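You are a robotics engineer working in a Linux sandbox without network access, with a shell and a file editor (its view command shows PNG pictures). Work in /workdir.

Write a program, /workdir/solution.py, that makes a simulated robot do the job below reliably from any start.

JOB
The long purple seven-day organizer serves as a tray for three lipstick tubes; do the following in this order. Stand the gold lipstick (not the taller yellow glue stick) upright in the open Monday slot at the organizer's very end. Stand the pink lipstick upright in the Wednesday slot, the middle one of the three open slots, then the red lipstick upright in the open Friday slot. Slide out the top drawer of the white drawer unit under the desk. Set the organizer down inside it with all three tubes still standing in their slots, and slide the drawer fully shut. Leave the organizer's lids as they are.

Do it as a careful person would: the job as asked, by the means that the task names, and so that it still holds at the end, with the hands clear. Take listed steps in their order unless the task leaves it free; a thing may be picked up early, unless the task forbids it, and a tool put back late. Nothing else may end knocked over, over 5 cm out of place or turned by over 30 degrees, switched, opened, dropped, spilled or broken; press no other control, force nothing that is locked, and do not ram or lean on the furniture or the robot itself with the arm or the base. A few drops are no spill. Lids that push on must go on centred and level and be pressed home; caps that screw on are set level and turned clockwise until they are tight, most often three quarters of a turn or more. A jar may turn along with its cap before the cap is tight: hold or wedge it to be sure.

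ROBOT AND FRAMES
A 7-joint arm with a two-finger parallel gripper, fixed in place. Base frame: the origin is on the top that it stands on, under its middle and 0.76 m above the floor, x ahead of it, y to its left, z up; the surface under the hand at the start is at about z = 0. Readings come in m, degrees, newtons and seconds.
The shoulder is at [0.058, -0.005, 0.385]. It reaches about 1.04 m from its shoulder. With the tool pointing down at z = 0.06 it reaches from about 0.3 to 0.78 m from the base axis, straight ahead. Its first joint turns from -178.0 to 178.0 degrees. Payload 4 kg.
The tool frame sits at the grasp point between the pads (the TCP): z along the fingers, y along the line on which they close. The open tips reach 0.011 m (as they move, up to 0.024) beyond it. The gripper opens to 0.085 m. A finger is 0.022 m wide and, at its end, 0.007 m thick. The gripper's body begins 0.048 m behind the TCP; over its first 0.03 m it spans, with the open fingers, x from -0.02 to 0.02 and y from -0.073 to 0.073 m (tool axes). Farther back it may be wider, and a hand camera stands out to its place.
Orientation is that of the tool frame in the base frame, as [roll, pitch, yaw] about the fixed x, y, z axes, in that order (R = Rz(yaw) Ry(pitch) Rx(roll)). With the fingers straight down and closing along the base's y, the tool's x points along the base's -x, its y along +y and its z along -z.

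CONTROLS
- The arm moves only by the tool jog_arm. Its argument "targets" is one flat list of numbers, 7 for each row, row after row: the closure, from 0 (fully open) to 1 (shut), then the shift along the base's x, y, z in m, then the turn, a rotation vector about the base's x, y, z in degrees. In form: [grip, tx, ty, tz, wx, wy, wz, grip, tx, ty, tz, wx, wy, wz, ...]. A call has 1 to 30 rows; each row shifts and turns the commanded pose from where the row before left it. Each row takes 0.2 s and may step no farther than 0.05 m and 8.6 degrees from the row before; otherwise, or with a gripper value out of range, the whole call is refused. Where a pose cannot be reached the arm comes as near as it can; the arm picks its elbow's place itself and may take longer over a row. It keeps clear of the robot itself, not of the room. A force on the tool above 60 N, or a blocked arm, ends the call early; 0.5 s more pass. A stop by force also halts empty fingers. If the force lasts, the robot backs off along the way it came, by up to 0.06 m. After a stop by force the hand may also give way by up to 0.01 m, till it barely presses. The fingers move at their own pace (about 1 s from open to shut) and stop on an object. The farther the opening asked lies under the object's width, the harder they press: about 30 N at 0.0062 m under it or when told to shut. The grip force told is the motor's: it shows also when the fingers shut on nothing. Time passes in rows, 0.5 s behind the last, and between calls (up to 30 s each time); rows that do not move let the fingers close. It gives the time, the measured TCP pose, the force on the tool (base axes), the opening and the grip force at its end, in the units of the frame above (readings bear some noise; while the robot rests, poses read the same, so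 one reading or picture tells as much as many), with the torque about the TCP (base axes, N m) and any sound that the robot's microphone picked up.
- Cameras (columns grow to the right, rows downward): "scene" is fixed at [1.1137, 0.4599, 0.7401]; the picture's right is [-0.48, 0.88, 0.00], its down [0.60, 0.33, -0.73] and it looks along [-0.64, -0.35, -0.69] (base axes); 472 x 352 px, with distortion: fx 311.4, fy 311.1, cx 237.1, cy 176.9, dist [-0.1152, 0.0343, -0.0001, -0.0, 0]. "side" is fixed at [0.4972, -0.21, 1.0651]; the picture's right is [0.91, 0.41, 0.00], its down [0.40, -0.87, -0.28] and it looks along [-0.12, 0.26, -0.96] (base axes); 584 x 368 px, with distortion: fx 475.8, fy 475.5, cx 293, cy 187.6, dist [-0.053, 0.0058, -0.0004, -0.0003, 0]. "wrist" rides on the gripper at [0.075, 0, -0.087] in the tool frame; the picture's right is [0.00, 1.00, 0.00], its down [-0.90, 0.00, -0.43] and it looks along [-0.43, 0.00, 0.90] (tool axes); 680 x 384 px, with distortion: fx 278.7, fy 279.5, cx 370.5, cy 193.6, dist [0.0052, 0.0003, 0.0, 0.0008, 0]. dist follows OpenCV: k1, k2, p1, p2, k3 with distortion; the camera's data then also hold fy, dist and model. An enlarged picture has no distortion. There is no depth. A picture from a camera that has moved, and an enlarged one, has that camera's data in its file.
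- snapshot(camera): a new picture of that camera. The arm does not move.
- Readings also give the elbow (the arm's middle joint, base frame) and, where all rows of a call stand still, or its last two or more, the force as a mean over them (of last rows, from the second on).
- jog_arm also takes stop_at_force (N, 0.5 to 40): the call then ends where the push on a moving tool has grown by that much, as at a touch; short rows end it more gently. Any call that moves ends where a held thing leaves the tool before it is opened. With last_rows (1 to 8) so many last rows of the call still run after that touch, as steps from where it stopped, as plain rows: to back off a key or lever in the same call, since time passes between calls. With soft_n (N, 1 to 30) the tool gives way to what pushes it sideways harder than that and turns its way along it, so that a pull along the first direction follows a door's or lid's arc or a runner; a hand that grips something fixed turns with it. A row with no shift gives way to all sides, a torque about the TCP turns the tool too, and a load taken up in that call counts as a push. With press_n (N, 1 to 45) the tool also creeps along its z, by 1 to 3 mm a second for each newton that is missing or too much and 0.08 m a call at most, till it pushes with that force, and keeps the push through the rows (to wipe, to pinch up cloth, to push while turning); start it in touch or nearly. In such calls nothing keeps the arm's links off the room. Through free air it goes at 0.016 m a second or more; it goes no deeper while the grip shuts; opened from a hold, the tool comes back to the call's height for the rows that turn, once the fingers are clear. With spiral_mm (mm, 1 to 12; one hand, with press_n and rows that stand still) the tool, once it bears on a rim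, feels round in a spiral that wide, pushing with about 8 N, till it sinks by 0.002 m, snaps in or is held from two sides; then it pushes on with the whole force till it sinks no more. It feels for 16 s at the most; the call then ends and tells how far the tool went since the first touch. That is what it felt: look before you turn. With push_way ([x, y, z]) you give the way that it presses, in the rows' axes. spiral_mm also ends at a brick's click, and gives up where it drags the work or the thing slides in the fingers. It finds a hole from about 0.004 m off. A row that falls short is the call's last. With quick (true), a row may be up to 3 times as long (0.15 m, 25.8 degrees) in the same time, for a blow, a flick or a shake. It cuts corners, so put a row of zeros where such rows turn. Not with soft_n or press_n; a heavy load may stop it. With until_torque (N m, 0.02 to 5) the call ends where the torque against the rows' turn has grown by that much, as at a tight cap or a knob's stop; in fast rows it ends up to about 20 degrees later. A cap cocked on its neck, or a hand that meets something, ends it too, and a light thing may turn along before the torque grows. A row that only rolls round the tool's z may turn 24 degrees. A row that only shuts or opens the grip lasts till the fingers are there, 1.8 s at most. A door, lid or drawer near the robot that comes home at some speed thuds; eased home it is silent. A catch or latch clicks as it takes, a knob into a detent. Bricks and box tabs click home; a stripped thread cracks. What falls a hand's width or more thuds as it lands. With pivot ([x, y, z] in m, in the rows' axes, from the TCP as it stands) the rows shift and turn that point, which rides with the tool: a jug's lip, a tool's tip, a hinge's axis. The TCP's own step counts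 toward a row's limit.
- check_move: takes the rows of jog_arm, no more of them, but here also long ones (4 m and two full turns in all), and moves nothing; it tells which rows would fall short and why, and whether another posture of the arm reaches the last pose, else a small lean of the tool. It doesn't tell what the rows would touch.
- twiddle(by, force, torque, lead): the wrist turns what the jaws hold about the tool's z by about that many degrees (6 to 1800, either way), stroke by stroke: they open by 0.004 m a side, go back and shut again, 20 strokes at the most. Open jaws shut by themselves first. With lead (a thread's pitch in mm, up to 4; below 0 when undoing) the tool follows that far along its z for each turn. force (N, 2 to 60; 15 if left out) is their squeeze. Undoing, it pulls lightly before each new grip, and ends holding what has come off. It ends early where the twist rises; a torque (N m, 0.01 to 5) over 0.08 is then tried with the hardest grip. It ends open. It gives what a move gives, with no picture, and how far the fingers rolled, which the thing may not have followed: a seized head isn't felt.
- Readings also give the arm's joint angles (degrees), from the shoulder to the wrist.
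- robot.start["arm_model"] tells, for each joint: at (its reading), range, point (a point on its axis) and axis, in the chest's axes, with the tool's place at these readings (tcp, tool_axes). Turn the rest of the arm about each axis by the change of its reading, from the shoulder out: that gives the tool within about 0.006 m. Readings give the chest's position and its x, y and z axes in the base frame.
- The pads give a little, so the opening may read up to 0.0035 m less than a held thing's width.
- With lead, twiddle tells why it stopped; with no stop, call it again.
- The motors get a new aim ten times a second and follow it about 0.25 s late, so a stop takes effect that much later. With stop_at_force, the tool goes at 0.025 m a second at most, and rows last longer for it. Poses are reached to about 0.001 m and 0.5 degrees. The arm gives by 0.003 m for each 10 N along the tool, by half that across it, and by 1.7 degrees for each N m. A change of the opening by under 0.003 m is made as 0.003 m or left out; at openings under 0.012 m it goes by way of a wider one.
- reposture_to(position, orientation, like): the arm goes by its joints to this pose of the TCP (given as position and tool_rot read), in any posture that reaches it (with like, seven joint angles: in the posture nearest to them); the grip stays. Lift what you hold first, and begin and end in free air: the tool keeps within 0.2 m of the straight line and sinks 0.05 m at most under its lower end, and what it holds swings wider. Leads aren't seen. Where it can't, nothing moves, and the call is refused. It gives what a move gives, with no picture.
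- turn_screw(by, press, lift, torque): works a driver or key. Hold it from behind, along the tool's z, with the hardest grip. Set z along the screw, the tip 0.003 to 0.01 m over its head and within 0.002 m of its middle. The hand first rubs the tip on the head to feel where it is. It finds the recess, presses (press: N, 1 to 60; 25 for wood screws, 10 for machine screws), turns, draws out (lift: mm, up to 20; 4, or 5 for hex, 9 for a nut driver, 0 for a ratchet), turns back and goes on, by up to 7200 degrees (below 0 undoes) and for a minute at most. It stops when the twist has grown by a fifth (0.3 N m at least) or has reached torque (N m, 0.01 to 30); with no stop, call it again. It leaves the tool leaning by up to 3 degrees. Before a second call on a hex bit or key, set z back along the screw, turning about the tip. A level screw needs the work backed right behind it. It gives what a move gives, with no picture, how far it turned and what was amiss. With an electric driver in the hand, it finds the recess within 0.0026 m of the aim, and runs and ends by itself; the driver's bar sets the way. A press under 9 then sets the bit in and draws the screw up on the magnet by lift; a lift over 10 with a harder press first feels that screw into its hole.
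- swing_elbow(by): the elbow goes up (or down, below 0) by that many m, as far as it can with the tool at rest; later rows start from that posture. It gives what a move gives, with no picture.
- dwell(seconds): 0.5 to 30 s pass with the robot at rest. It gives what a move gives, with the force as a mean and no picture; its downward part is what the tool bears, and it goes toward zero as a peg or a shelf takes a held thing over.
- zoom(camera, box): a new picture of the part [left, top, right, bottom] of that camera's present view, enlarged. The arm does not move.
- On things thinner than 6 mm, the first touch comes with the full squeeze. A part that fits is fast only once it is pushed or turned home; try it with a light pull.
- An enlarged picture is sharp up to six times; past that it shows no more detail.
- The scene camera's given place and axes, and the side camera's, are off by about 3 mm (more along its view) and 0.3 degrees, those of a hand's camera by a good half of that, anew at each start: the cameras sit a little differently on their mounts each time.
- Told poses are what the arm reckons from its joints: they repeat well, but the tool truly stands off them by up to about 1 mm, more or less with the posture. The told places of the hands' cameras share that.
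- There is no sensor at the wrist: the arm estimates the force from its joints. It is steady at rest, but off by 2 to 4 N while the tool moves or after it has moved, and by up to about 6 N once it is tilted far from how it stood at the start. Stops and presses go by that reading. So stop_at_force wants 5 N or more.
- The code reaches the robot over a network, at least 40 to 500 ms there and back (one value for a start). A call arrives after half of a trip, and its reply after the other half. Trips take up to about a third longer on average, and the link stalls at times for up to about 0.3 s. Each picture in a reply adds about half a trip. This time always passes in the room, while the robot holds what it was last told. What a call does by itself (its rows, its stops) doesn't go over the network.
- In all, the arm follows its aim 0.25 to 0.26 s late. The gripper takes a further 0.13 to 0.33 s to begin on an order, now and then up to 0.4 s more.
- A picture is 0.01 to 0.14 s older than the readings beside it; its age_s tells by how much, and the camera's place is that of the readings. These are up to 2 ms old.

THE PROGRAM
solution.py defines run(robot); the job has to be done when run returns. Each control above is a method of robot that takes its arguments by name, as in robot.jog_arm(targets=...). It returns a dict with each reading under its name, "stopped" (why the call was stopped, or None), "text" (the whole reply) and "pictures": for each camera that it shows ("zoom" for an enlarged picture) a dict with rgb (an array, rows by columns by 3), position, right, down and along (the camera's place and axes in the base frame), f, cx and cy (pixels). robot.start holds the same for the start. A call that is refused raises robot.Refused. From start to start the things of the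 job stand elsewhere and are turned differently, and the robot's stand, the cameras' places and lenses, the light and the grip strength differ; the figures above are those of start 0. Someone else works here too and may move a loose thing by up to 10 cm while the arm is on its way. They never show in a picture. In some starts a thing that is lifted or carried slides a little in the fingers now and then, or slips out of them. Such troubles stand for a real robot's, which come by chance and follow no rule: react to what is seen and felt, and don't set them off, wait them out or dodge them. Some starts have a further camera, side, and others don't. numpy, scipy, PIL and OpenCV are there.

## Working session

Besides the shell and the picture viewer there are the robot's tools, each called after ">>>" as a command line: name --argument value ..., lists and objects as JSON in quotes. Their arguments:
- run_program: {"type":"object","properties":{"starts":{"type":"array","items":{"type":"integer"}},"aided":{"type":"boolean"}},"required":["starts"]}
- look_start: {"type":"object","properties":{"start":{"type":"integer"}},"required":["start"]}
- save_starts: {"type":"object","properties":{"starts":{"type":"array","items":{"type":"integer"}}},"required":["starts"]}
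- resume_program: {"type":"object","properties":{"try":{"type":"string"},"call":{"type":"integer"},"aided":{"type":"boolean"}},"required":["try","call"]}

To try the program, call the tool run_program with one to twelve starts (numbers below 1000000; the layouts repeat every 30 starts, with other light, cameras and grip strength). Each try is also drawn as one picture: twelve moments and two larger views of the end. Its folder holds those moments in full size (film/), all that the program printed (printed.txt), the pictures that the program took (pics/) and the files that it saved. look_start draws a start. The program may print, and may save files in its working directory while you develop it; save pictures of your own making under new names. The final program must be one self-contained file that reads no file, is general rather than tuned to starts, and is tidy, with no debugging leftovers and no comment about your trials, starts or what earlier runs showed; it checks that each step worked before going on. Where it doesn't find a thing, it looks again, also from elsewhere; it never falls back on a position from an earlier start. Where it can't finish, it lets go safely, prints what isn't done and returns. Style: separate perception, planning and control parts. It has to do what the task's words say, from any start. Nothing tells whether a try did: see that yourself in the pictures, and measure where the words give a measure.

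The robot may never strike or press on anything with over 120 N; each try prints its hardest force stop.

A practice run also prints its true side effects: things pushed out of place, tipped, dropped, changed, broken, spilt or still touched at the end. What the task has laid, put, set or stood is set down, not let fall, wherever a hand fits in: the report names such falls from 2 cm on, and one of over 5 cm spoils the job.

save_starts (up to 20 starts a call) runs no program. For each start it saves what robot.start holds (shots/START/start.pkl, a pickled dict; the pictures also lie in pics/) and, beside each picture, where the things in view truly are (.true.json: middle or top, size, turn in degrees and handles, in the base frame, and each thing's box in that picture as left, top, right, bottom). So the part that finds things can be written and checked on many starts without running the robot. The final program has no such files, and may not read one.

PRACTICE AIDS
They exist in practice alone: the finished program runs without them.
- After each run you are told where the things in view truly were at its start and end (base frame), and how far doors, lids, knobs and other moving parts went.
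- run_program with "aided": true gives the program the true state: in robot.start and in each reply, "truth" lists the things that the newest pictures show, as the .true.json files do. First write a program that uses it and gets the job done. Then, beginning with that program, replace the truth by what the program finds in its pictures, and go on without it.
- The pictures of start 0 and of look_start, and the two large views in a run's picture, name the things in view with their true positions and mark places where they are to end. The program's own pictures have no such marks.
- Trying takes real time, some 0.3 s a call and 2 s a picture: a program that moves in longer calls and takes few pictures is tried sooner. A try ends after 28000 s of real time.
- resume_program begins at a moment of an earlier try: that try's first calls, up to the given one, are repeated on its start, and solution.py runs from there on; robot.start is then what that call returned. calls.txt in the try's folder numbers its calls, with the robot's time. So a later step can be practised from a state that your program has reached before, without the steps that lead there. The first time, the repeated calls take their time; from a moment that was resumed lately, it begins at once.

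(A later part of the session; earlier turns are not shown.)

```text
truly, at the start (base frame, m): lipstick middle [0.44, -0.05, 0.033], turned 0.0 degrees; pill organizer Monday cell top [0.707, 0.097, 0.004], turned -153.0 degrees; lipstick middle [0.6, -0.06, 0.033], turned 0.0 degrees; pill organizer Wednesday cell top [0.652, 0.069, 0.004], turned -153.0 degrees; lipstick middle [0.42, 0.04, 0.033], turned 0.0 degrees; pill organizer Friday cell top [0.596, 0.041, 0.004], turned -153.0 degrees; desk top drawer middle [0.715, -0.13, -0.171], slid to 0.0 (shut 0.0, open 0.447); pill organizer middle [0.624, 0.055, 0.01], turned -153.0 degrees; badge press lever middle [0.38, -0.207, 0.117], turned to -0.0 degrees (shut 0.0, open 21.0); seal embosser lever middle [0.53, -0.168, 0.046], turned to -0.0 degrees (shut 0.0, open 7.0); badge press middle [0.38, -0.25, 0.07], turned 180.0 degrees; seal embosser middle [0.53, -0.19, 0.02], turned 180.0 degrees; lipstick cap middle [0.44, -0.05, 0.052], turned 0.0 degrees; heat press start button middle [0.575, -0.338, 0.017], slid to -0.0 (shut 0.0, open 0.002); lipstick cap middle [0.6, -0.06, 0.052], turned 0.0 degrees; jewelry cleaner lid middle [0.359, -0.48, 0.094], turned to -0.0 degrees (shut 0.0, open 105.0)
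truly, at the end (base frame, m): desk top drawer middle [0.715, -0.13, -0.171], slid to 0.0 (shut 0.0, open 0.447); pill organizer middle [0.616, -0.032, -0.196], turned -180.0 degrees; lipstick cap middle [0.585, -0.032, -0.151], turned -87.0 degrees; lipstick cap middle [0.644, -0.034, -0.151], turned -87.0 degrees; eraser middle [0.82, 0.01, 0.006], turned -150.0 degrees; crumpled paper middle [0.869, 0.076, 0.023], turned 40.0 degrees; pill organizer saturday lid middle [0.554, -0.029, -0.184], turned to -0.0 degrees (shut 0.0, open 125.0); pill organizer thursday lid middle [0.616, -0.029, -0.184], turned to -0.0 degrees (shut 0.0, open 125.0); pill organizer sunday lid middle [0.523, -0.03, -0.184], turned to -0.0 degrees (shut 0.0, open 125.0); lipstick cap middle [0.708, -0.033, -0.151], turned -102.0 degrees; pill organizer tuesday lid middle [0.678, -0.029, -0.184], turned to -0.0 degrees (shut 0.0, open 125.0); pill organizer friday lid middle [0.585, -0.066, -0.167], turned to 125.0 degrees (shut 0.0, open 125.0); pill organizer wednesday lid middle [0.647, -0.066, -0.167], turned to 125.0 degrees (shut 0.0, open 125.0); pill organizer monday lid middle [0.709, -0.066, -0.167], turned to 125.0 degrees (shut 0.0, open 125.0); blank coaster middle [0.67, -0.14, 0.003], turned 0.0 degrees; seal embosser lever middle [0.53, -0.168, 0.046], turned to -0.0 degrees (shut 0.0, open 7.0)
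truly, parts that move: desk top drawer slides from 0 (shut) to 447 (open) mm: 0 at the start, 0 to 300.7 on the way, 0 at the end; badge press lever turns from 0 (shut) to 21 (open) degrees: -0 at the start, -0 to -0 on the way, -0 at the end; seal embosser lever turns from 0 (shut) to 7 (open) degrees: -0 at the start, -0 to -0 on the way, -0 at the end; heat press start button slides from 0 (shut) to 2 (open) mm: -0 at the start, -0 to -0 on the way, -0 at the end; jewelry cleaner lid turns from 0 (shut) to 105 (open) degrees: -0 at the start, -0 to -0 on the way, -0 at the end; pill organizer friday lid turns from 0 (shut) to 125 (open) degrees: 125 at the start, 125 to 125 on the way, 125 at the end; pill organizer saturday lid turns from 0 (shut) to 125 (open) degrees: -0 at the start, -0 to -0 on the way, -0 at the end; pill organizer thursday lid turns from 0 (shut) to 125 (open) degrees: -0 at the start, -0 to -0 on the way, -0 at the end
The job is done.

start 608: the program ran to its end; ended at 403 s after 201 calls; force stops 0; side effects: none; picture: runs/031_start608/film.png
truly, at the start (base frame, m): lipstick middle [0.44, -0.05, 0.033], turned 0.0 degrees; pill organizer Monday cell top [0.519, 0.097, 0.004], turned -82.0 degrees; lipstick middle [0.6, -0.06, 0.033], turned 0.0 degrees; pill organizer Wednesday cell top [0.528, 0.036, 0.004], turned -82.0 degrees; lipstick middle [0.42, 0.04, 0.033], turned 0.0 degrees; pill organizer Friday cell top [0.538, -0.026, 0.004], turned -82.0 degrees; desk top drawer middle [0.715, -0.13, -0.171], slid to 0.0 (shut 0.0, open 0.447); pill organizer middle [0.533, 0.005, 0.01], turned -82.0 degrees; lipstick cap middle [0.6, -0.06, 0.052], turned 0.0 degrees; pill organizer friday lid middle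 [0.571, -0.021, 0.039], turned to 125.0 degrees (shut 0.0, open 125.0); lipstick cap middle [0.44, -0.05, 0.052], turned 0.0 degrees; seal embosser lever middle [0.53, -0.168, 0.046], turned to -0.0 degrees (shut 0.0, open 7.0); pill organizer saturday lid middle [0.539, -0.057, 0.022], turned to -0.0 degrees (shut 0.0, open 125.0); pill organizer wednesday lid middle [0.562, 0.041, 0.039], turned to 125.0 degrees (shut 0.0, open 125.0); pill organizer sunday lid middle [0.544, -0.087, 0.022], turned to -0.0 degrees (shut 0.0, open 125.0); badge press lever middle [0.38, -0.207, 0.117], turned to -0.0 degrees (shut 0.0, open 21.0)
truly, at the end (base frame, m): lipstick middle [0.521, -0.031, -0.169], turned 96.0 degrees; lipstick middle [0.584, -0.029, -0.169], turned 126.0 degrees; desk top drawer middle [0.715, -0.13, -0.171], slid to 0.0 (shut 0.0, open 0.447); pill organizer middle [0.615, -0.03, -0.196], turned 0.0 degrees; pill organizer wednesday lid middle [0.584, 0.004, -0.167], turned to 125.0 degrees (shut 0.0, open 125.0); pill organizer monday lid middle [0.522, 0.004, -0.167], turned to 125.0 degrees (shut 0.0, open 125.0); pill organizer friday lid middle [0.646, 0.004, -0.167], turned to 125.0 degrees (shut 0.0, open 125.0); lipstick cap middle [0.584, -0.029, -0.151], turned 126.0 degrees; lipstick cap middle [0.521, -0.031, -0.151], turned 96.0 degrees; lipstick cap middle [0.646, -0.03, -0.151], turned 96.0 degrees; eraser middle [0.82, 0.01, 0.006], turned -150.0 degrees; crumpled paper middle [0.869, 0.076, 0.023], turned 40.0 degrees; pill organizer tuesday lid middle [0.553, -0.033, -0.184], turned to -0.0 degrees (shut 0.0, open 125.0); pill organizer thursday lid middle [0.615, -0.033, -0.184], turned to 0.0 degrees (shut 0.0, open 125.0);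 pill organizer saturday lid middle [0.677, -0.033, -0.184], turned to -0.0 degrees (shut 0.0, open 125.0); pill organizer sunday lid middle [0.708, -0.033, -0.184], turned to -0.0 degrees (shut 0.0, open 125.0)
truly, parts that move: desk top drawer slides from 0 (shut) to 447 (open) mm: 0 at the start, 0 to 300 on the way, 0 at the end; pill organizer friday lid turns from 0 (shut) to 125 (open) degrees: 125 at the start, 125 to 125 on the way, 125 at the end; seal embosser lever turns from 0 (shut) to 7 (open) degrees: -0 at the start, -0 to -0 on the way, -0 at the end; pill organizer saturday lid turns from 0 (shut) to 125 (open) degrees: -0 at the start, -0 to -0 on the way, -0 at the end; pill organizer wednesday lid turns from 0 (shut) to 125 (open) degrees: 125 at the start, 125 to 125 on the way, 125 at the end; pill organizer sunday lid turns from 0 (shut) to 125 (open) degrees: -0 at the start, -0 to -0 on the way, -0 at the end; badge press lever turns from 0 (shut) to 21 (open) degrees: -0 at the start, -0 to -0 on the way, -0 at the end; pill organizer monday lid turns from 0 (shut) to 125 (open) degrees: 125 at the start, 125 to 125 on the way, 125 at the end
The job is done.

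start 615: the program ran to its end; ended at 487 s after 257 calls; force stops 0; side effects: none; picture: runs/031_start615/film.png
truly, at the start (base frame, m): lipstick middle [0.44, -0.05, 0.033], turned 0.0 degrees; pill organizer Monday cell top [0.759, 0.059, 0.004], turned 167.0 degrees; lipstick middle [0.6, -0.06, 0.033], turned 0.0 degrees; pill organizer Wednesday cell top [0.698, 0.073, 0.004], turned 167.0 degrees; lipstick middle [0.42, 0.04, 0.033], turned 0.0 degrees; pill organizer Friday cell top [0.638, 0.087, 0.004], turned 167.0 degrees; desk top drawer middle [0.715, -0.13, -0.171], slid to 0.0 (shut 0.0, open 0.447); pill organizer middle [0.668, 0.08, 0.01], turned 167.0 degrees; lipstick cap middle [0.42, 0.04, 0.052], turned 0.0 degrees; pill organizer sunday lid middle [0.578, 0.104, 0.022], turned to -0.0 degrees (shut 0.0, open 125.0)
truly, at the end (base frame, m): desk top drawer middle [0.715, -0.13, -0.171], slid to 0.0 (shut 0.0, open 0.447); pill organizer middle [0.616, -0.033, -0.196], turned -180.0 degrees; lipstick cap middle [0.586, -0.033, -0.151], turned 90.0 degrees; lipstick cap middle [0.647, -0.034, -0.151], turned 89.0 degrees; eraser middle [0.82, 0.01, 0.006], turned -150.0 degrees; crumpled paper middle [0.869, 0.076, 0.023], turned 40.0 degrees; pill organizer saturday lid middle [0.554, -0.03, -0.184], turned to -0.0 degrees (shut 0.0, open 125.0); pill organizer thursday lid middle [0.616, -0.03, -0.184], turned to -0.0 degrees (shut 0.0, open 125.0); pill organizer sunday lid middle [0.523, -0.03, -0.184], turned to -0.0 degrees (shut 0.0, open 125.0); lipstick cap middle [0.707, -0.032, -0.151], turned 64.0 degrees; pill organizer tuesday lid middle [0.678, -0.029, -0.184], turned to -0.0 degrees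 (shut 0.0, open 125.0); pill organizer friday lid middle [0.585, -0.067, -0.167], turned to 125.0 degrees (shut 0.0, open 125.0); pill organizer wednesday lid middle [0.647, -0.066, -0.167], turned to 125.0 degrees (shut 0.0, open 125.0); pill organizer monday lid middle [0.709, -0.066, -0.167], turned to 125.0 degrees (shut 0.0, open 125.0); blank coaster middle [0.67, -0.14, 0.003], turned 0.0 degrees; seal embosser lever middle [0.53, -0.168, 0.046], turned to -0.0 degrees (shut 0.0, open 7.0)
truly, parts that move: desk top drawer slides from 0 (shut) to 447 (open) mm: 0 at the start, 0 to 300.2 on the way, 0 at the end; pill organizer sunday lid turns from 0 (shut) to 125 (open) degrees: -0 at the start, -0 to -0 on the way, -0 at the end; pill organizer friday lid turns from 0 (shut) to 125 (open) degrees: 125 at the start, 125 to 125 on the way, 125 at the end; pill organizer saturday lid turns from 0 (shut) to 125 (open) degrees: -0 at the start, -0 to -0 on the way, -0 at the end; pill organizer thursday lid turns from 0 (shut) to 125 (open) degrees: -0 at the start, -0 to 1.7 on the way, -0 at the end; pill organizer wednesday lid turns from 0 (shut) to 125 (open) degrees: 125 at the start, 125 to 125 on the way, 125 at the end; pill organizer tuesday lid turns from 0 (shut) to 125 (open) degrees: -0 at the start, -0 to -0 on the way, -0 at the end; seal embosser lever turns from 0 (shut) to 7 (open) degrees: -0 at the start, -0 to -0 on the way, -0 at the end
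Trouble: the fingers have lost what they held
The job is done.

start 617: the program ran to its end; ended at 44 s after 47 calls; force stops 0; side effects: none; picture: runs/031_start617/film.png
truly, at the start (base frame, m): lipstick middle [0.347, 0.276, 0.033], turned 45.0 degrees; pill organizer Monday cell top [0.294, 0.41, 0.004], turned 53.0 degrees; lipstick middle [0.467, 0.382, 0.033], turned 45.0 degrees; pill organizer Wednesday cell top [0.331, 0.46, 0.004], turned 53.0 degrees; lipstick middle [0.269, 0.325, 0.033], turned 45.0 degrees; pill organizer Friday cell top [0.369, 0.509, 0.004], turned 53.0 degrees; desk top drawer middle [0.598, 0.413, -0.171], slid to 0.0 (shut 0.0, open 0.447); pill organizer middle [0.35, 0.484, 0.01], turned 53.0 degrees; pill organizer monday lid middle [0.267, 0.431, 0.039], turned to 125.0 degrees (shut 0.0, open 125.0); lipstick cap middle [0.269, 0.325, 0.052], turned 45.0 degrees
truly, at the end (base frame, m): lipstick middle [0.347, 0.276, 0.033], turned 45.0 degrees; pill organizer Monday cell top [0.294, 0.41, 0.004], turned 53.0 degrees; lipstick middle [0.467, 0.382, 0.033], turned 45.0 degrees; pill organizer Wednesday cell top [0.331, 0.46, 0.004], turned 53.0 degrees; lipstick middle [0.269, 0.325, 0.033], turned 45.0 degrees; pill organizer Friday cell top [0.369, 0.509, 0.004], turned 53.0 degrees; desk top drawer middle [0.598, 0.413, -0.171], slid to 0.0 (shut 0.0, open 0.447); pill organizer middle [0.35, 0.484, 0.01], turned 53.0 degrees
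truly, parts that move: desk top drawer slides from 0 (shut) to 447 (open) mm: 0 at the start, 0 to 0 on the way, 0 at the end; pill organizer monday lid turns from 0 (shut) to 125 (open) degrees: 125 at the start, 125 to 125 on the way, 125 at the end
Trouble: it found no way there; nothing moved
Trouble: it found no way there; nothing moved
Trouble: it found no way there; nothing moved
Trouble: it found no way there; nothing moved
Trouble: it found no way there; nothing moved
Trouble: it found no way there; nothing moved
Trouble: it found no way there; nothing moved
Trouble: it found no way there; nothing moved
Trouble: it found no way there; nothing moved
Trouble: it found no way there; nothing moved
Trouble: it found no way there; nothing moved
Not done: standing the gold tube in its slot, standing the pink tube in its slot, standing the red tube in its slot, putting the organizer in the drawer, shutting the drawer on it.

start 620: the program ran to its end; ended at 439 s after 235 calls; force stops 0; side effects: none; picture: runs/031_start620/film.png
truly, at the start (base frame, m): lipstick middle [0.49, -0.05, 0.033], turned 0.0 degrees; pill organizer Monday cell top [0.711, -0.057, 0.004], turned 82.0 degrees; lipstick middle [0.65, -0.06, 0.033], turned 0.0 degrees; pill organizer Wednesday cell top [0.72, 0.004, 0.004], turned 82.0 degrees; lipstick middle [0.47, 0.04, 0.033], turned 0.0 degrees; pill organizer Friday cell top [0.728, 0.066, 0.004], turned 82.0 degrees; desk top drawer middle [0.765, -0.13, -0.171], slid to 0.0 (shut 0.0, open 0.447); pill organizer middle [0.724, 0.035, 0.01], turned 82.0 degrees; badge press lever middle [0.43, -0.207, 0.117], turned to -0.0 degrees (shut 0.0, open 21.0); seal embosser lever middle [0.58, -0.168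, 0.046], turned to -0.0 degrees (shut 0.0, open 7.0); lipstick cap middle [0.49, -0.05, 0.052], turned 0.0 degrees; badge press middle [0.43, -0.25, 0.07], turned 180.0 degrees; seal embosser middle [0.58, -0.19, 0.02], turned 180.0 degrees; lipstick cap middle [0.65, -0.06, 0.052], turned 0.0 degrees; lipstick cap middle [0.47, 0.04, 0.052], turned 0.0 degrees; pill organizer monday lid middle [0.677, -0.052, 0.039], turned to 125.0 degrees (shut 0.0, open 125.0)
truly, at the end (base frame, m): desk top drawer middle [0.765, -0.13, -0.171], slid to 0.0 (shut 0.0, open 0.447); pill organizer middle [0.664, -0.031, -0.196], turned 0.0 degrees; pill organizer wednesday lid middle [0.633, 0.003, -0.167], turned to 125.0 degrees (shut 0.0, open 125.0); pill organizer monday lid middle [0.571, 0.003, -0.167], turned to 125.0 degrees (shut 0.0, open 125.0); pill organizer friday lid middle [0.695, 0.003, -0.167], turned to 125.0 degrees (shut 0.0, open 125.0); lipstick cap middle [0.633, -0.031, -0.151], turned -127.0 degrees; lipstick cap middle [0.572, -0.031, -0.151], turned -6.0 degrees; lipstick cap middle [0.694, -0.031, -0.151], turned -96.0 degrees; eraser middle [0.87, 0.01, 0.006], turned -150.0 degrees; crumpled paper middle [0.919, 0.076, 0.023], turned 40.0 degrees; pill organizer tuesday lid middle [0.602, -0.034, -0.184], turned to -0.0 degrees (shut 0.0, open 125.0); pill organizer thursday lid middle [0.664, -0.034, -0.184], turned to 0.0 degrees (shut 0.0, open 125.0); pill organizer saturday lid middle [0.726, -0.034, -0.184], turned to -0.0 degrees (shut 0.0, open 125.0); pill organizer sunday lid middle [0.757, -0.033, -0.184], turned to -0.0 degrees (shut 0.0, open 125.0); blank coaster middle [0.72, -0.14, 0.003], turned 0.0 degrees; seal embosser lever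 middle [0.58, -0.168, 0.046], turned to -0.0 degrees (shut 0.0, open 7.0)
truly, parts that move: desk top drawer slides from 0 (shut) to 447 (open) mm: 0 at the start, 0 to 300.2 on the way, 0 at the end; badge press lever turns from 0 (shut) to 21 (open) degrees: -0 at the start, -0 to -0 on the way, -0 at the end; seal embosser lever turns from 0 (shut) to 7 (open) degrees: -0 at the start, -0 to -0 on the way, -0 at the end; pill organizer monday lid turns from 0 (shut) to 125 (open) degrees: 125 at the start, 125 to 125 on the way, 125 at the end; pill organizer friday lid turns from 0 (shut) to 125 (open) degrees: 125 at the start, 125 to 125 on the way, 125 at the end; pill organizer wednesday lid turns from 0 (shut) to 125 (open) degrees: 125 at the start, 125 to 125 on the way, 125 at the end; pill organizer sunday lid turns from 0 (shut) to 125 (open) degrees: -0 at the start, -0 to -0 on the way, -0 at the end; pill organizer saturday lid turns from 0 (shut) to 125 (open) degrees: -0 at the start, -0 to -0 on the way, -0 at the end
Trouble: the fingers have lost what they held
The job is done.

start 621: the program ran to its end; ended at 49 s after 47 calls; force stops 0; side effects: none; picture: runs/031_start621/film.png
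truly, at the start (base frame, m): lipstick middle [0.311, 0.24, 0.033], turned 45.0 degrees; pill organizer Monday cell top [0.484, 0.487, 0.004], turned -168.0 degrees; lipstick middle [0.431, 0.346, 0.033], turned 45.0 degrees; pill organizer Wednesday cell top [0.424, 0.473, 0.004], turned -168.0 degrees; lipstick middle [0.233, 0.29, 0.033], turned 45.0 degrees; pill organizer Friday cell top [0.363, 0.46, 0.004], turned -168.0 degrees; desk top drawer middle [0.563, 0.378, -0.171], slid to 0.0 (shut 0.0, open 0.447); pill organizer middle [0.393, 0.467, 0.01], turned -168.0 degrees
truly, at the end (base frame, m): lipstick middle [0.311, 0.24, 0.033], turned 45.0 degrees; pill organizer Monday cell top [0.484, 0.487, 0.004], turned -168.0 degrees; lipstick middle [0.431, 0.346, 0.033], turned 45.0 degrees; pill organizer Wednesday cell top [0.424, 0.473, 0.004], turned -168.0 degrees; lipstick middle [0.233, 0.29, 0.033], turned 45.0 degrees; pill organizer Friday cell top [0.363, 0.46, 0.004], turned -168.0 degrees; desk top drawer middle [0.563, 0.378, -0.171], slid to 0.0 (shut 0.0, open 0.447); pill organizer middle [0.393, 0.467, 0.01], turned -168.0 degrees
truly, parts that move: desk top drawer slides from 0 (shut) to 447 (open) mm: 0 at the start, 0 to 0 on the way, 0 at the end
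Trouble: it found no way there; nothing moved
Trouble: it found no way there; nothing moved
Trouble: it found no way there; nothing moved
Trouble: it found no way there; nothing moved
Trouble: it found no way there; nothing moved
Trouble: it found no way there; nothing moved
Trouble: it found no way there; nothing moved
Trouble: it found no way there; nothing moved
Trouble: it found no way there; nothing moved
Trouble: it found no way there; nothing moved
Trouble: it found no way there; nothing moved
Not done: standing the gold tube in its slot, standing the pink tube in its slot, standing the red tube in its slot, putting the organizer in the drawer, shutting the drawer on it.

start 624: the program ran to its end; ended at 379 s after 211 calls; force stops 0; side effects: none; picture: runs/031_start624/film.png
truly, at the start (base frame, m): lipstick middle [0.39, -0.05, 0.033], turned 0.0 degrees; pill organizer Monday cell top [0.612, 0.044, 0.004], turned 162.0 degrees; lipstick middle [0.55, -0.06, 0.033], turned 0.0 degrees; pill organizer Wednesday cell top [0.553, 0.063, 0.004], turned 162.0 degrees; lipstick middle [0.37, 0.04, 0.033], turned 0.0 degrees; pill organizer Friday cell top [0.495, 0.083, 0.004], turned 162.0 degrees; desk top drawer middle [0.665, -0.13, -0.171], slid to 0.0 (shut 0.0, open 0.447); pill organizer middle [0.524, 0.073, 0.01], turned 162.0 degrees; pill organizer sunday lid middle [0.436, 0.105, 0.022], turned to -0.0 degrees (shut 0.0, open 125.0); pill organizer saturday lid middle [0.466, 0.095, 0.022], turned to -0.0 degrees (shut 0.0, open 125.0); lipstick cap middle [0.37, 0.04, 0.052], turned 0.0 degrees; pill organizer friday lid middle [0.484, 0.05, 0.039], turned to 125.0 degrees (shut 0.0, open 125.0); pill organizer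 thursday lid middle [0.525, 0.076, 0.022], turned to -0.0 degrees (shut 0.0, open 125.0)
truly, at the end (base frame, m): lipstick middle [0.657, -0.035, -0.169], turned 108.0 degrees; lipstick middle [0.596, -0.035, -0.169], turned 93.0 degrees; lipstick middle [0.534, -0.035, -0.169], turned 63.0 degrees; desk top drawer middle [0.665, -0.13, -0.171], slid to 0.0 (shut 0.0, open 0.447); pill organizer middle [0.564, -0.036, -0.196], turned -180.0 degrees; lipstick cap middle [0.534, -0.035, -0.151], turned 63.0 degrees; lipstick cap middle [0.596, -0.035, -0.151], turned 93.0 degrees; eraser middle [0.77, 0.01, 0.006], turned -150.0 degrees; crumpled paper middle [0.819, 0.076, 0.023], turned 40.0 degrees; pill organizer saturday lid middle [0.502, -0.033, -0.184], turned to -0.0 degrees (shut 0.0, open 125.0); pill organizer thursday lid middle [0.564, -0.033, -0.184], turned to -0.0 degrees (shut 0.0, open 125.0); pill organizer sunday lid middle [0.471, -0.033, -0.184], turned to -0.0 degrees (shut 0.0, open 125.0); lipstick cap middle [0.657, -0.035, -0.151], turned 108.0 degrees; pill organizer tuesday lid middle [0.626, -0.033, -0.184], turned to -0.0 degrees (shut 0.0, open 125.0); pill organizer friday lid middle [0.533, -0.07, -0.167], turned to 125.0 degrees (shut 0.0, open 125.0); pill organizer wednesday lid middle [0.595, -0.07, -0.167], turned to 125.0 degrees (shut 0.0, open 125.0)
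truly, parts that move: desk top drawer slides from 0 (shut) to 447 (open) mm: 0 at the start, 0 to 299.9 on the way, 0 at the end; pill organizer sunday lid turns from 0 (shut) to 125 (open) degrees: -0 at the start, -0 to -0 on the way, -0 at the end; pill organizer saturday lid turns from 0 (shut) to 125 (open) degrees: -0 at the start, -0 to -0 on the way, -0 at the end; pill organizer friday lid turns from 0 (shut) to 125 (open) degrees: 125 at the start, 125 to 125 on the way, 125 at the end; pill organizer thursday lid turns from 0 (shut) to 125 (open) degrees: -0 at the start, -0 to -0 on the way, -0 at the end; pill organizer wednesday lid turns from 0 (shut) to 125 (open) degrees: 125 at the start, 125 to 125 on the way, 125 at the end; pill organizer tuesday lid turns from 0 (shut) to 125 (open) degrees: -0 at the start, -0 to -0 on the way, -0 at the end; badge press lever turns from 0 (shut) to 21 (open) degrees: -0 at the start, -0 to -0 on the way, -0 at the end
The job is done.

start 625: the program ran to its end; ended at 354 s after 202 calls; force stops 0; side effects: none; picture: runs/031_start625/film.png
truly, at the start (base frame, m): lipstick middle [0.39, -0.05, 0.033], turned 0.0 degrees; pill organizer Monday cell top [0.436, -0.003, 0.004], turned 15.0 degrees; lipstick middle [0.55, -0.06, 0.033], turned 0.0 degrees; pill organizer Wednesday cell top [0.496, 0.012, 0.004], turned 15.0 degrees; lipstick middle [0.37, 0.04, 0.033], turned 0.0 degrees; pill organizer Friday cell top [0.556, 0.028, 0.004], turned 15.0 degrees; desk top drawer middle [0.665, -0.13, -0.171], slid to 0.0 (shut 0.0, open 0.447); pill organizer middle [0.526, 0.02, 0.01], turned 15.0 degrees; pill organizer friday lid middle [0.547, 0.061, 0.039], turned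 to 125.0 degrees (shut 0.0, open 125.0); lipstick cap middle [0.55, -0.06, 0.052], turned 0.0 degrees; pill organizer wednesday lid middle [0.487, 0.045, 0.039], turned to 125.0 degrees (shut 0.0, open 125.0); pill organizer thursday lid middle [0.527, 0.017, 0.022], turned to -0.0 degrees (shut 0.0, open 125.0); pill organizer saturday lid middle [0.587, 0.033, 0.022], turned to -0.0 degrees (shut 0.0, open 125.0); pill organizer monday lid middle [0.427, 0.029, 0.039], turned to 125.0 degrees (shut 0.0, open 125.0); pill organizer sunday lid middle [0.617, 0.041, 0.022], turned to -0.0 degrees (shut 0.0, open 125.0); pill organizer tuesday lid middle [0.467, 0.001, 0.022], turned to -0.0 degrees (shut 0.0, open 125.0)
truly, at the end (base frame, m): desk top drawer middle [0.665, -0.13, -0.171], slid to 0.0 (shut 0.0, open 0.447); pill organizer middle [0.567, -0.031, -0.196], turned 0.0 degrees; pill organizer wednesday lid middle [0.536, 0.003, -0.167], turned to 125.0 degrees (shut 0.0, open 125.0); pill organizer monday lid middle [0.474, 0.003, -0.167], turned to 125.0 degrees (shut 0.0, open 125.0); pill organizer friday lid middle [0.598, 0.003, -0.167], turned to 125.0 degrees (shut 0.0, open 125.0); lipstick cap middle [0.537, -0.03, -0.151], turned -90.0 degrees; lipstick cap middle [0.476, -0.031, -0.151], turned -89.0 degrees; lipstick cap middle [0.597, -0.03, -0.151], turned -89.0 degrees; eraser middle [0.77, 0.01, 0.006], turned -150.0 degrees; crumpled paper middle [0.819, 0.076, 0.023], turned 40.0 degrees; pill organizer tuesday lid middle [0.505, -0.034, -0.184], turned to -0.0 degrees (shut 0.0, open 125.0); pill organizer thursday lid middle [0.567, -0.034, -0.184], turned to -0.0 degrees (shut 0.0, open 125.0); pill organizer saturday lid middle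 [0.629, -0.034, -0.184], turned to -0.0 degrees (shut 0.0, open 125.0); pill organizer sunday lid middle [0.66, -0.034, -0.184], turned to -0.0 degrees (shut 0.0, open 125.0); blank coaster middle [0.62, -0.14, 0.003], turned 0.0 degrees; seal embosser lever middle [0.48, -0.168, 0.046], turned to -0.0 degrees (shut 0.0, open 7.0)
truly, parts that move: desk top drawer slides from 0 (shut) to 447 (open) mm: 0 at the start, 0 to 300.5 on the way, 0 at the end; pill organizer friday lid turns from 0 (shut) to 125 (open) degrees: 125 at the start, 125 to 125 on the way, 125 at the end; pill organizer wednesday lid turns from 0 (shut) to 125 (open) degrees: 125 at the start, 125 to 125 on the way, 125 at the end; pill organizer thursday lid turns from 0 (shut) to 125 (open) degrees: -0 at the start, -0 to -0 on the way, -0 at the end; pill organizer saturday lid turns from 0 (shut) to 125 (open) degrees: -0 at the start, -0 to -0 on the way, -0 at the end; pill organizer monday lid turns from 0 (shut) to 125 (open) degrees: 125 at the start, 125 to 125 on the way, 125 at the end; pill organizer sunday lid turns from 0 (shut) to 125 (open) degrees: -0 at the start, -0 to -0 on the way, -0 at the end; pill organizer tuesday lid turns from 0 (shut) to 125 (open) degrees: -0 at the start, -0 to -0 on the way, -0 at the end
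The job is done.

start 626: the program ran to its end; ended at 409 s after 234 calls; force stops 0; side effects: none; picture: runs/031_start626/film.png
truly, at the start (base frame, m): lipstick middle [0.44, -0.05, 0.033], turned 0.0 degrees; pill organizer Monday cell top [0.534, 0.115, 0.004], turned -30.0 degrees; lipstick middle [0.6, -0.06, 0.033], turned 0.0 degrees; pill organizer Wednesday cell top [0.587, 0.084, 0.004], turned -30.0 degrees; lipstick middle [0.42, 0.04, 0.033], turned 0.0 degrees; pill organizer Friday cell top [0.641, 0.052, 0.004], turned -30.0 degrees; desk top drawer middle [0.715, -0.13, -0.171], slid to 0.0 (shut 0.0, open 0.447); pill organizer middle [0.614, 0.068, 0.01], turned -30.0 degrees; badge press lever middle [0.38, -0.207, 0.117], turned to -0.0 degrees (shut 0.0, open 21.0); seal embosser lever middle [0.53, -0.168, 0.046], turned to -0.0 degrees (shut 0.0, open 7.0); lipstick cap middle [0.6, -0.06, 0.052], turned 0.0 degrees; lipstick cap middle [0.44, -0.05, 0.052], turned 0.0 degrees; seal embosser middle [0.53, -0.19, 0.02], turned 180.0 degrees; lipstick cap middle [0.42, 0.04, 0.052], turned 0.0 degrees; badge press middle [0.38, -0.25, 0.07], turned 180.0 degrees; blank coaster middle [0.67, -0.14, 0.003], turned 0.0 degrees
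truly, at the end (base frame, m): lipstick middle [0.522, -0.028, -0.169], turned 90.0 degrees; lipstick middle [0.647, -0.03, -0.169], turned 91.0 degrees; desk top drawer middle [0.715, -0.13, -0.171], slid to 0.0 (shut 0.0, open 0.447); pill organizer middle [0.615, -0.03, -0.196], turned 0.0 degrees; pill organizer wednesday lid middle [0.584, 0.004, -0.167], turned to 125.0 degrees (shut 0.0, open 125.0); pill organizer monday lid middle [0.522, 0.004, -0.167], turned to 125.0 degrees (shut 0.0, open 125.0); pill organizer friday lid middle [0.646, 0.004, -0.167], turned to 125.0 degrees (shut 0.0, open 125.0); lipstick cap middle [0.584, -0.029, -0.151], turned 92.0 degrees; lipstick cap middle [0.522, -0.028, -0.151], turned 90.0 degrees; lipstick cap middle [0.647, -0.03, -0.151], turned 91.0 degrees; eraser middle [0.82, 0.01, 0.006], turned -150.0 degrees; crumpled paper middle [0.869, 0.076, 0.023], turned 40.0 degrees; pill organizer tuesday lid middle [0.553, -0.033, -0.184], turned to -0.0 degrees (shut 0.0, open 125.0); pill organizer thursday lid middle [0.615, -0.033, -0.184], turned to 0.0 degrees (shut 0.0, open 125.0); pill organizer saturday lid middle [0.677, -0.032, -0.184], turned to -0.0 degrees (shut 0.0, open 125.0); pill organizer sunday lid middle [0.708, -0.032, -0.184], turned to -0.0 degrees (shut 0.0, open 125.0)
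truly, parts that move: desk top drawer slides from 0 (shut) to 447 (open) mm: 0 at the start, 0 to 299.9 on the way, 0 at the end; badge press lever turns from 0 (shut) to 21 (open) degrees: -0 at the start, -0 to -0 on the way, -0 at the end; seal embosser lever turns from 0 (shut) to 7 (open) degrees: -0 at the start, -0 to -0 on the way, -0 at the end; pill organizer monday lid turns from 0 (shut) to 125 (open) degrees: 125 at the start, 125 to 125 on the way, 125 at the end; pill organizer wednesday lid turns from 0 (shut) to 125 (open) degrees: 125 at the start, 125 to 125 on the way, 125 at the end; pill organizer tuesday lid turns from 0 (shut) to 125 (open) degrees: -0 at the start, -0 to -0 on the way, -0 at the end; pill organizer friday lid turns from 0 (shut) to 125 (open) degrees: 125 at the start, 125 to 125 on the way, 125 at the end; pill organizer thursday lid turns from 0 (shut) to 125 (open) degrees: -0 at the start, -0 to 0.1 on the way, 0 at the end
The job is done.
```

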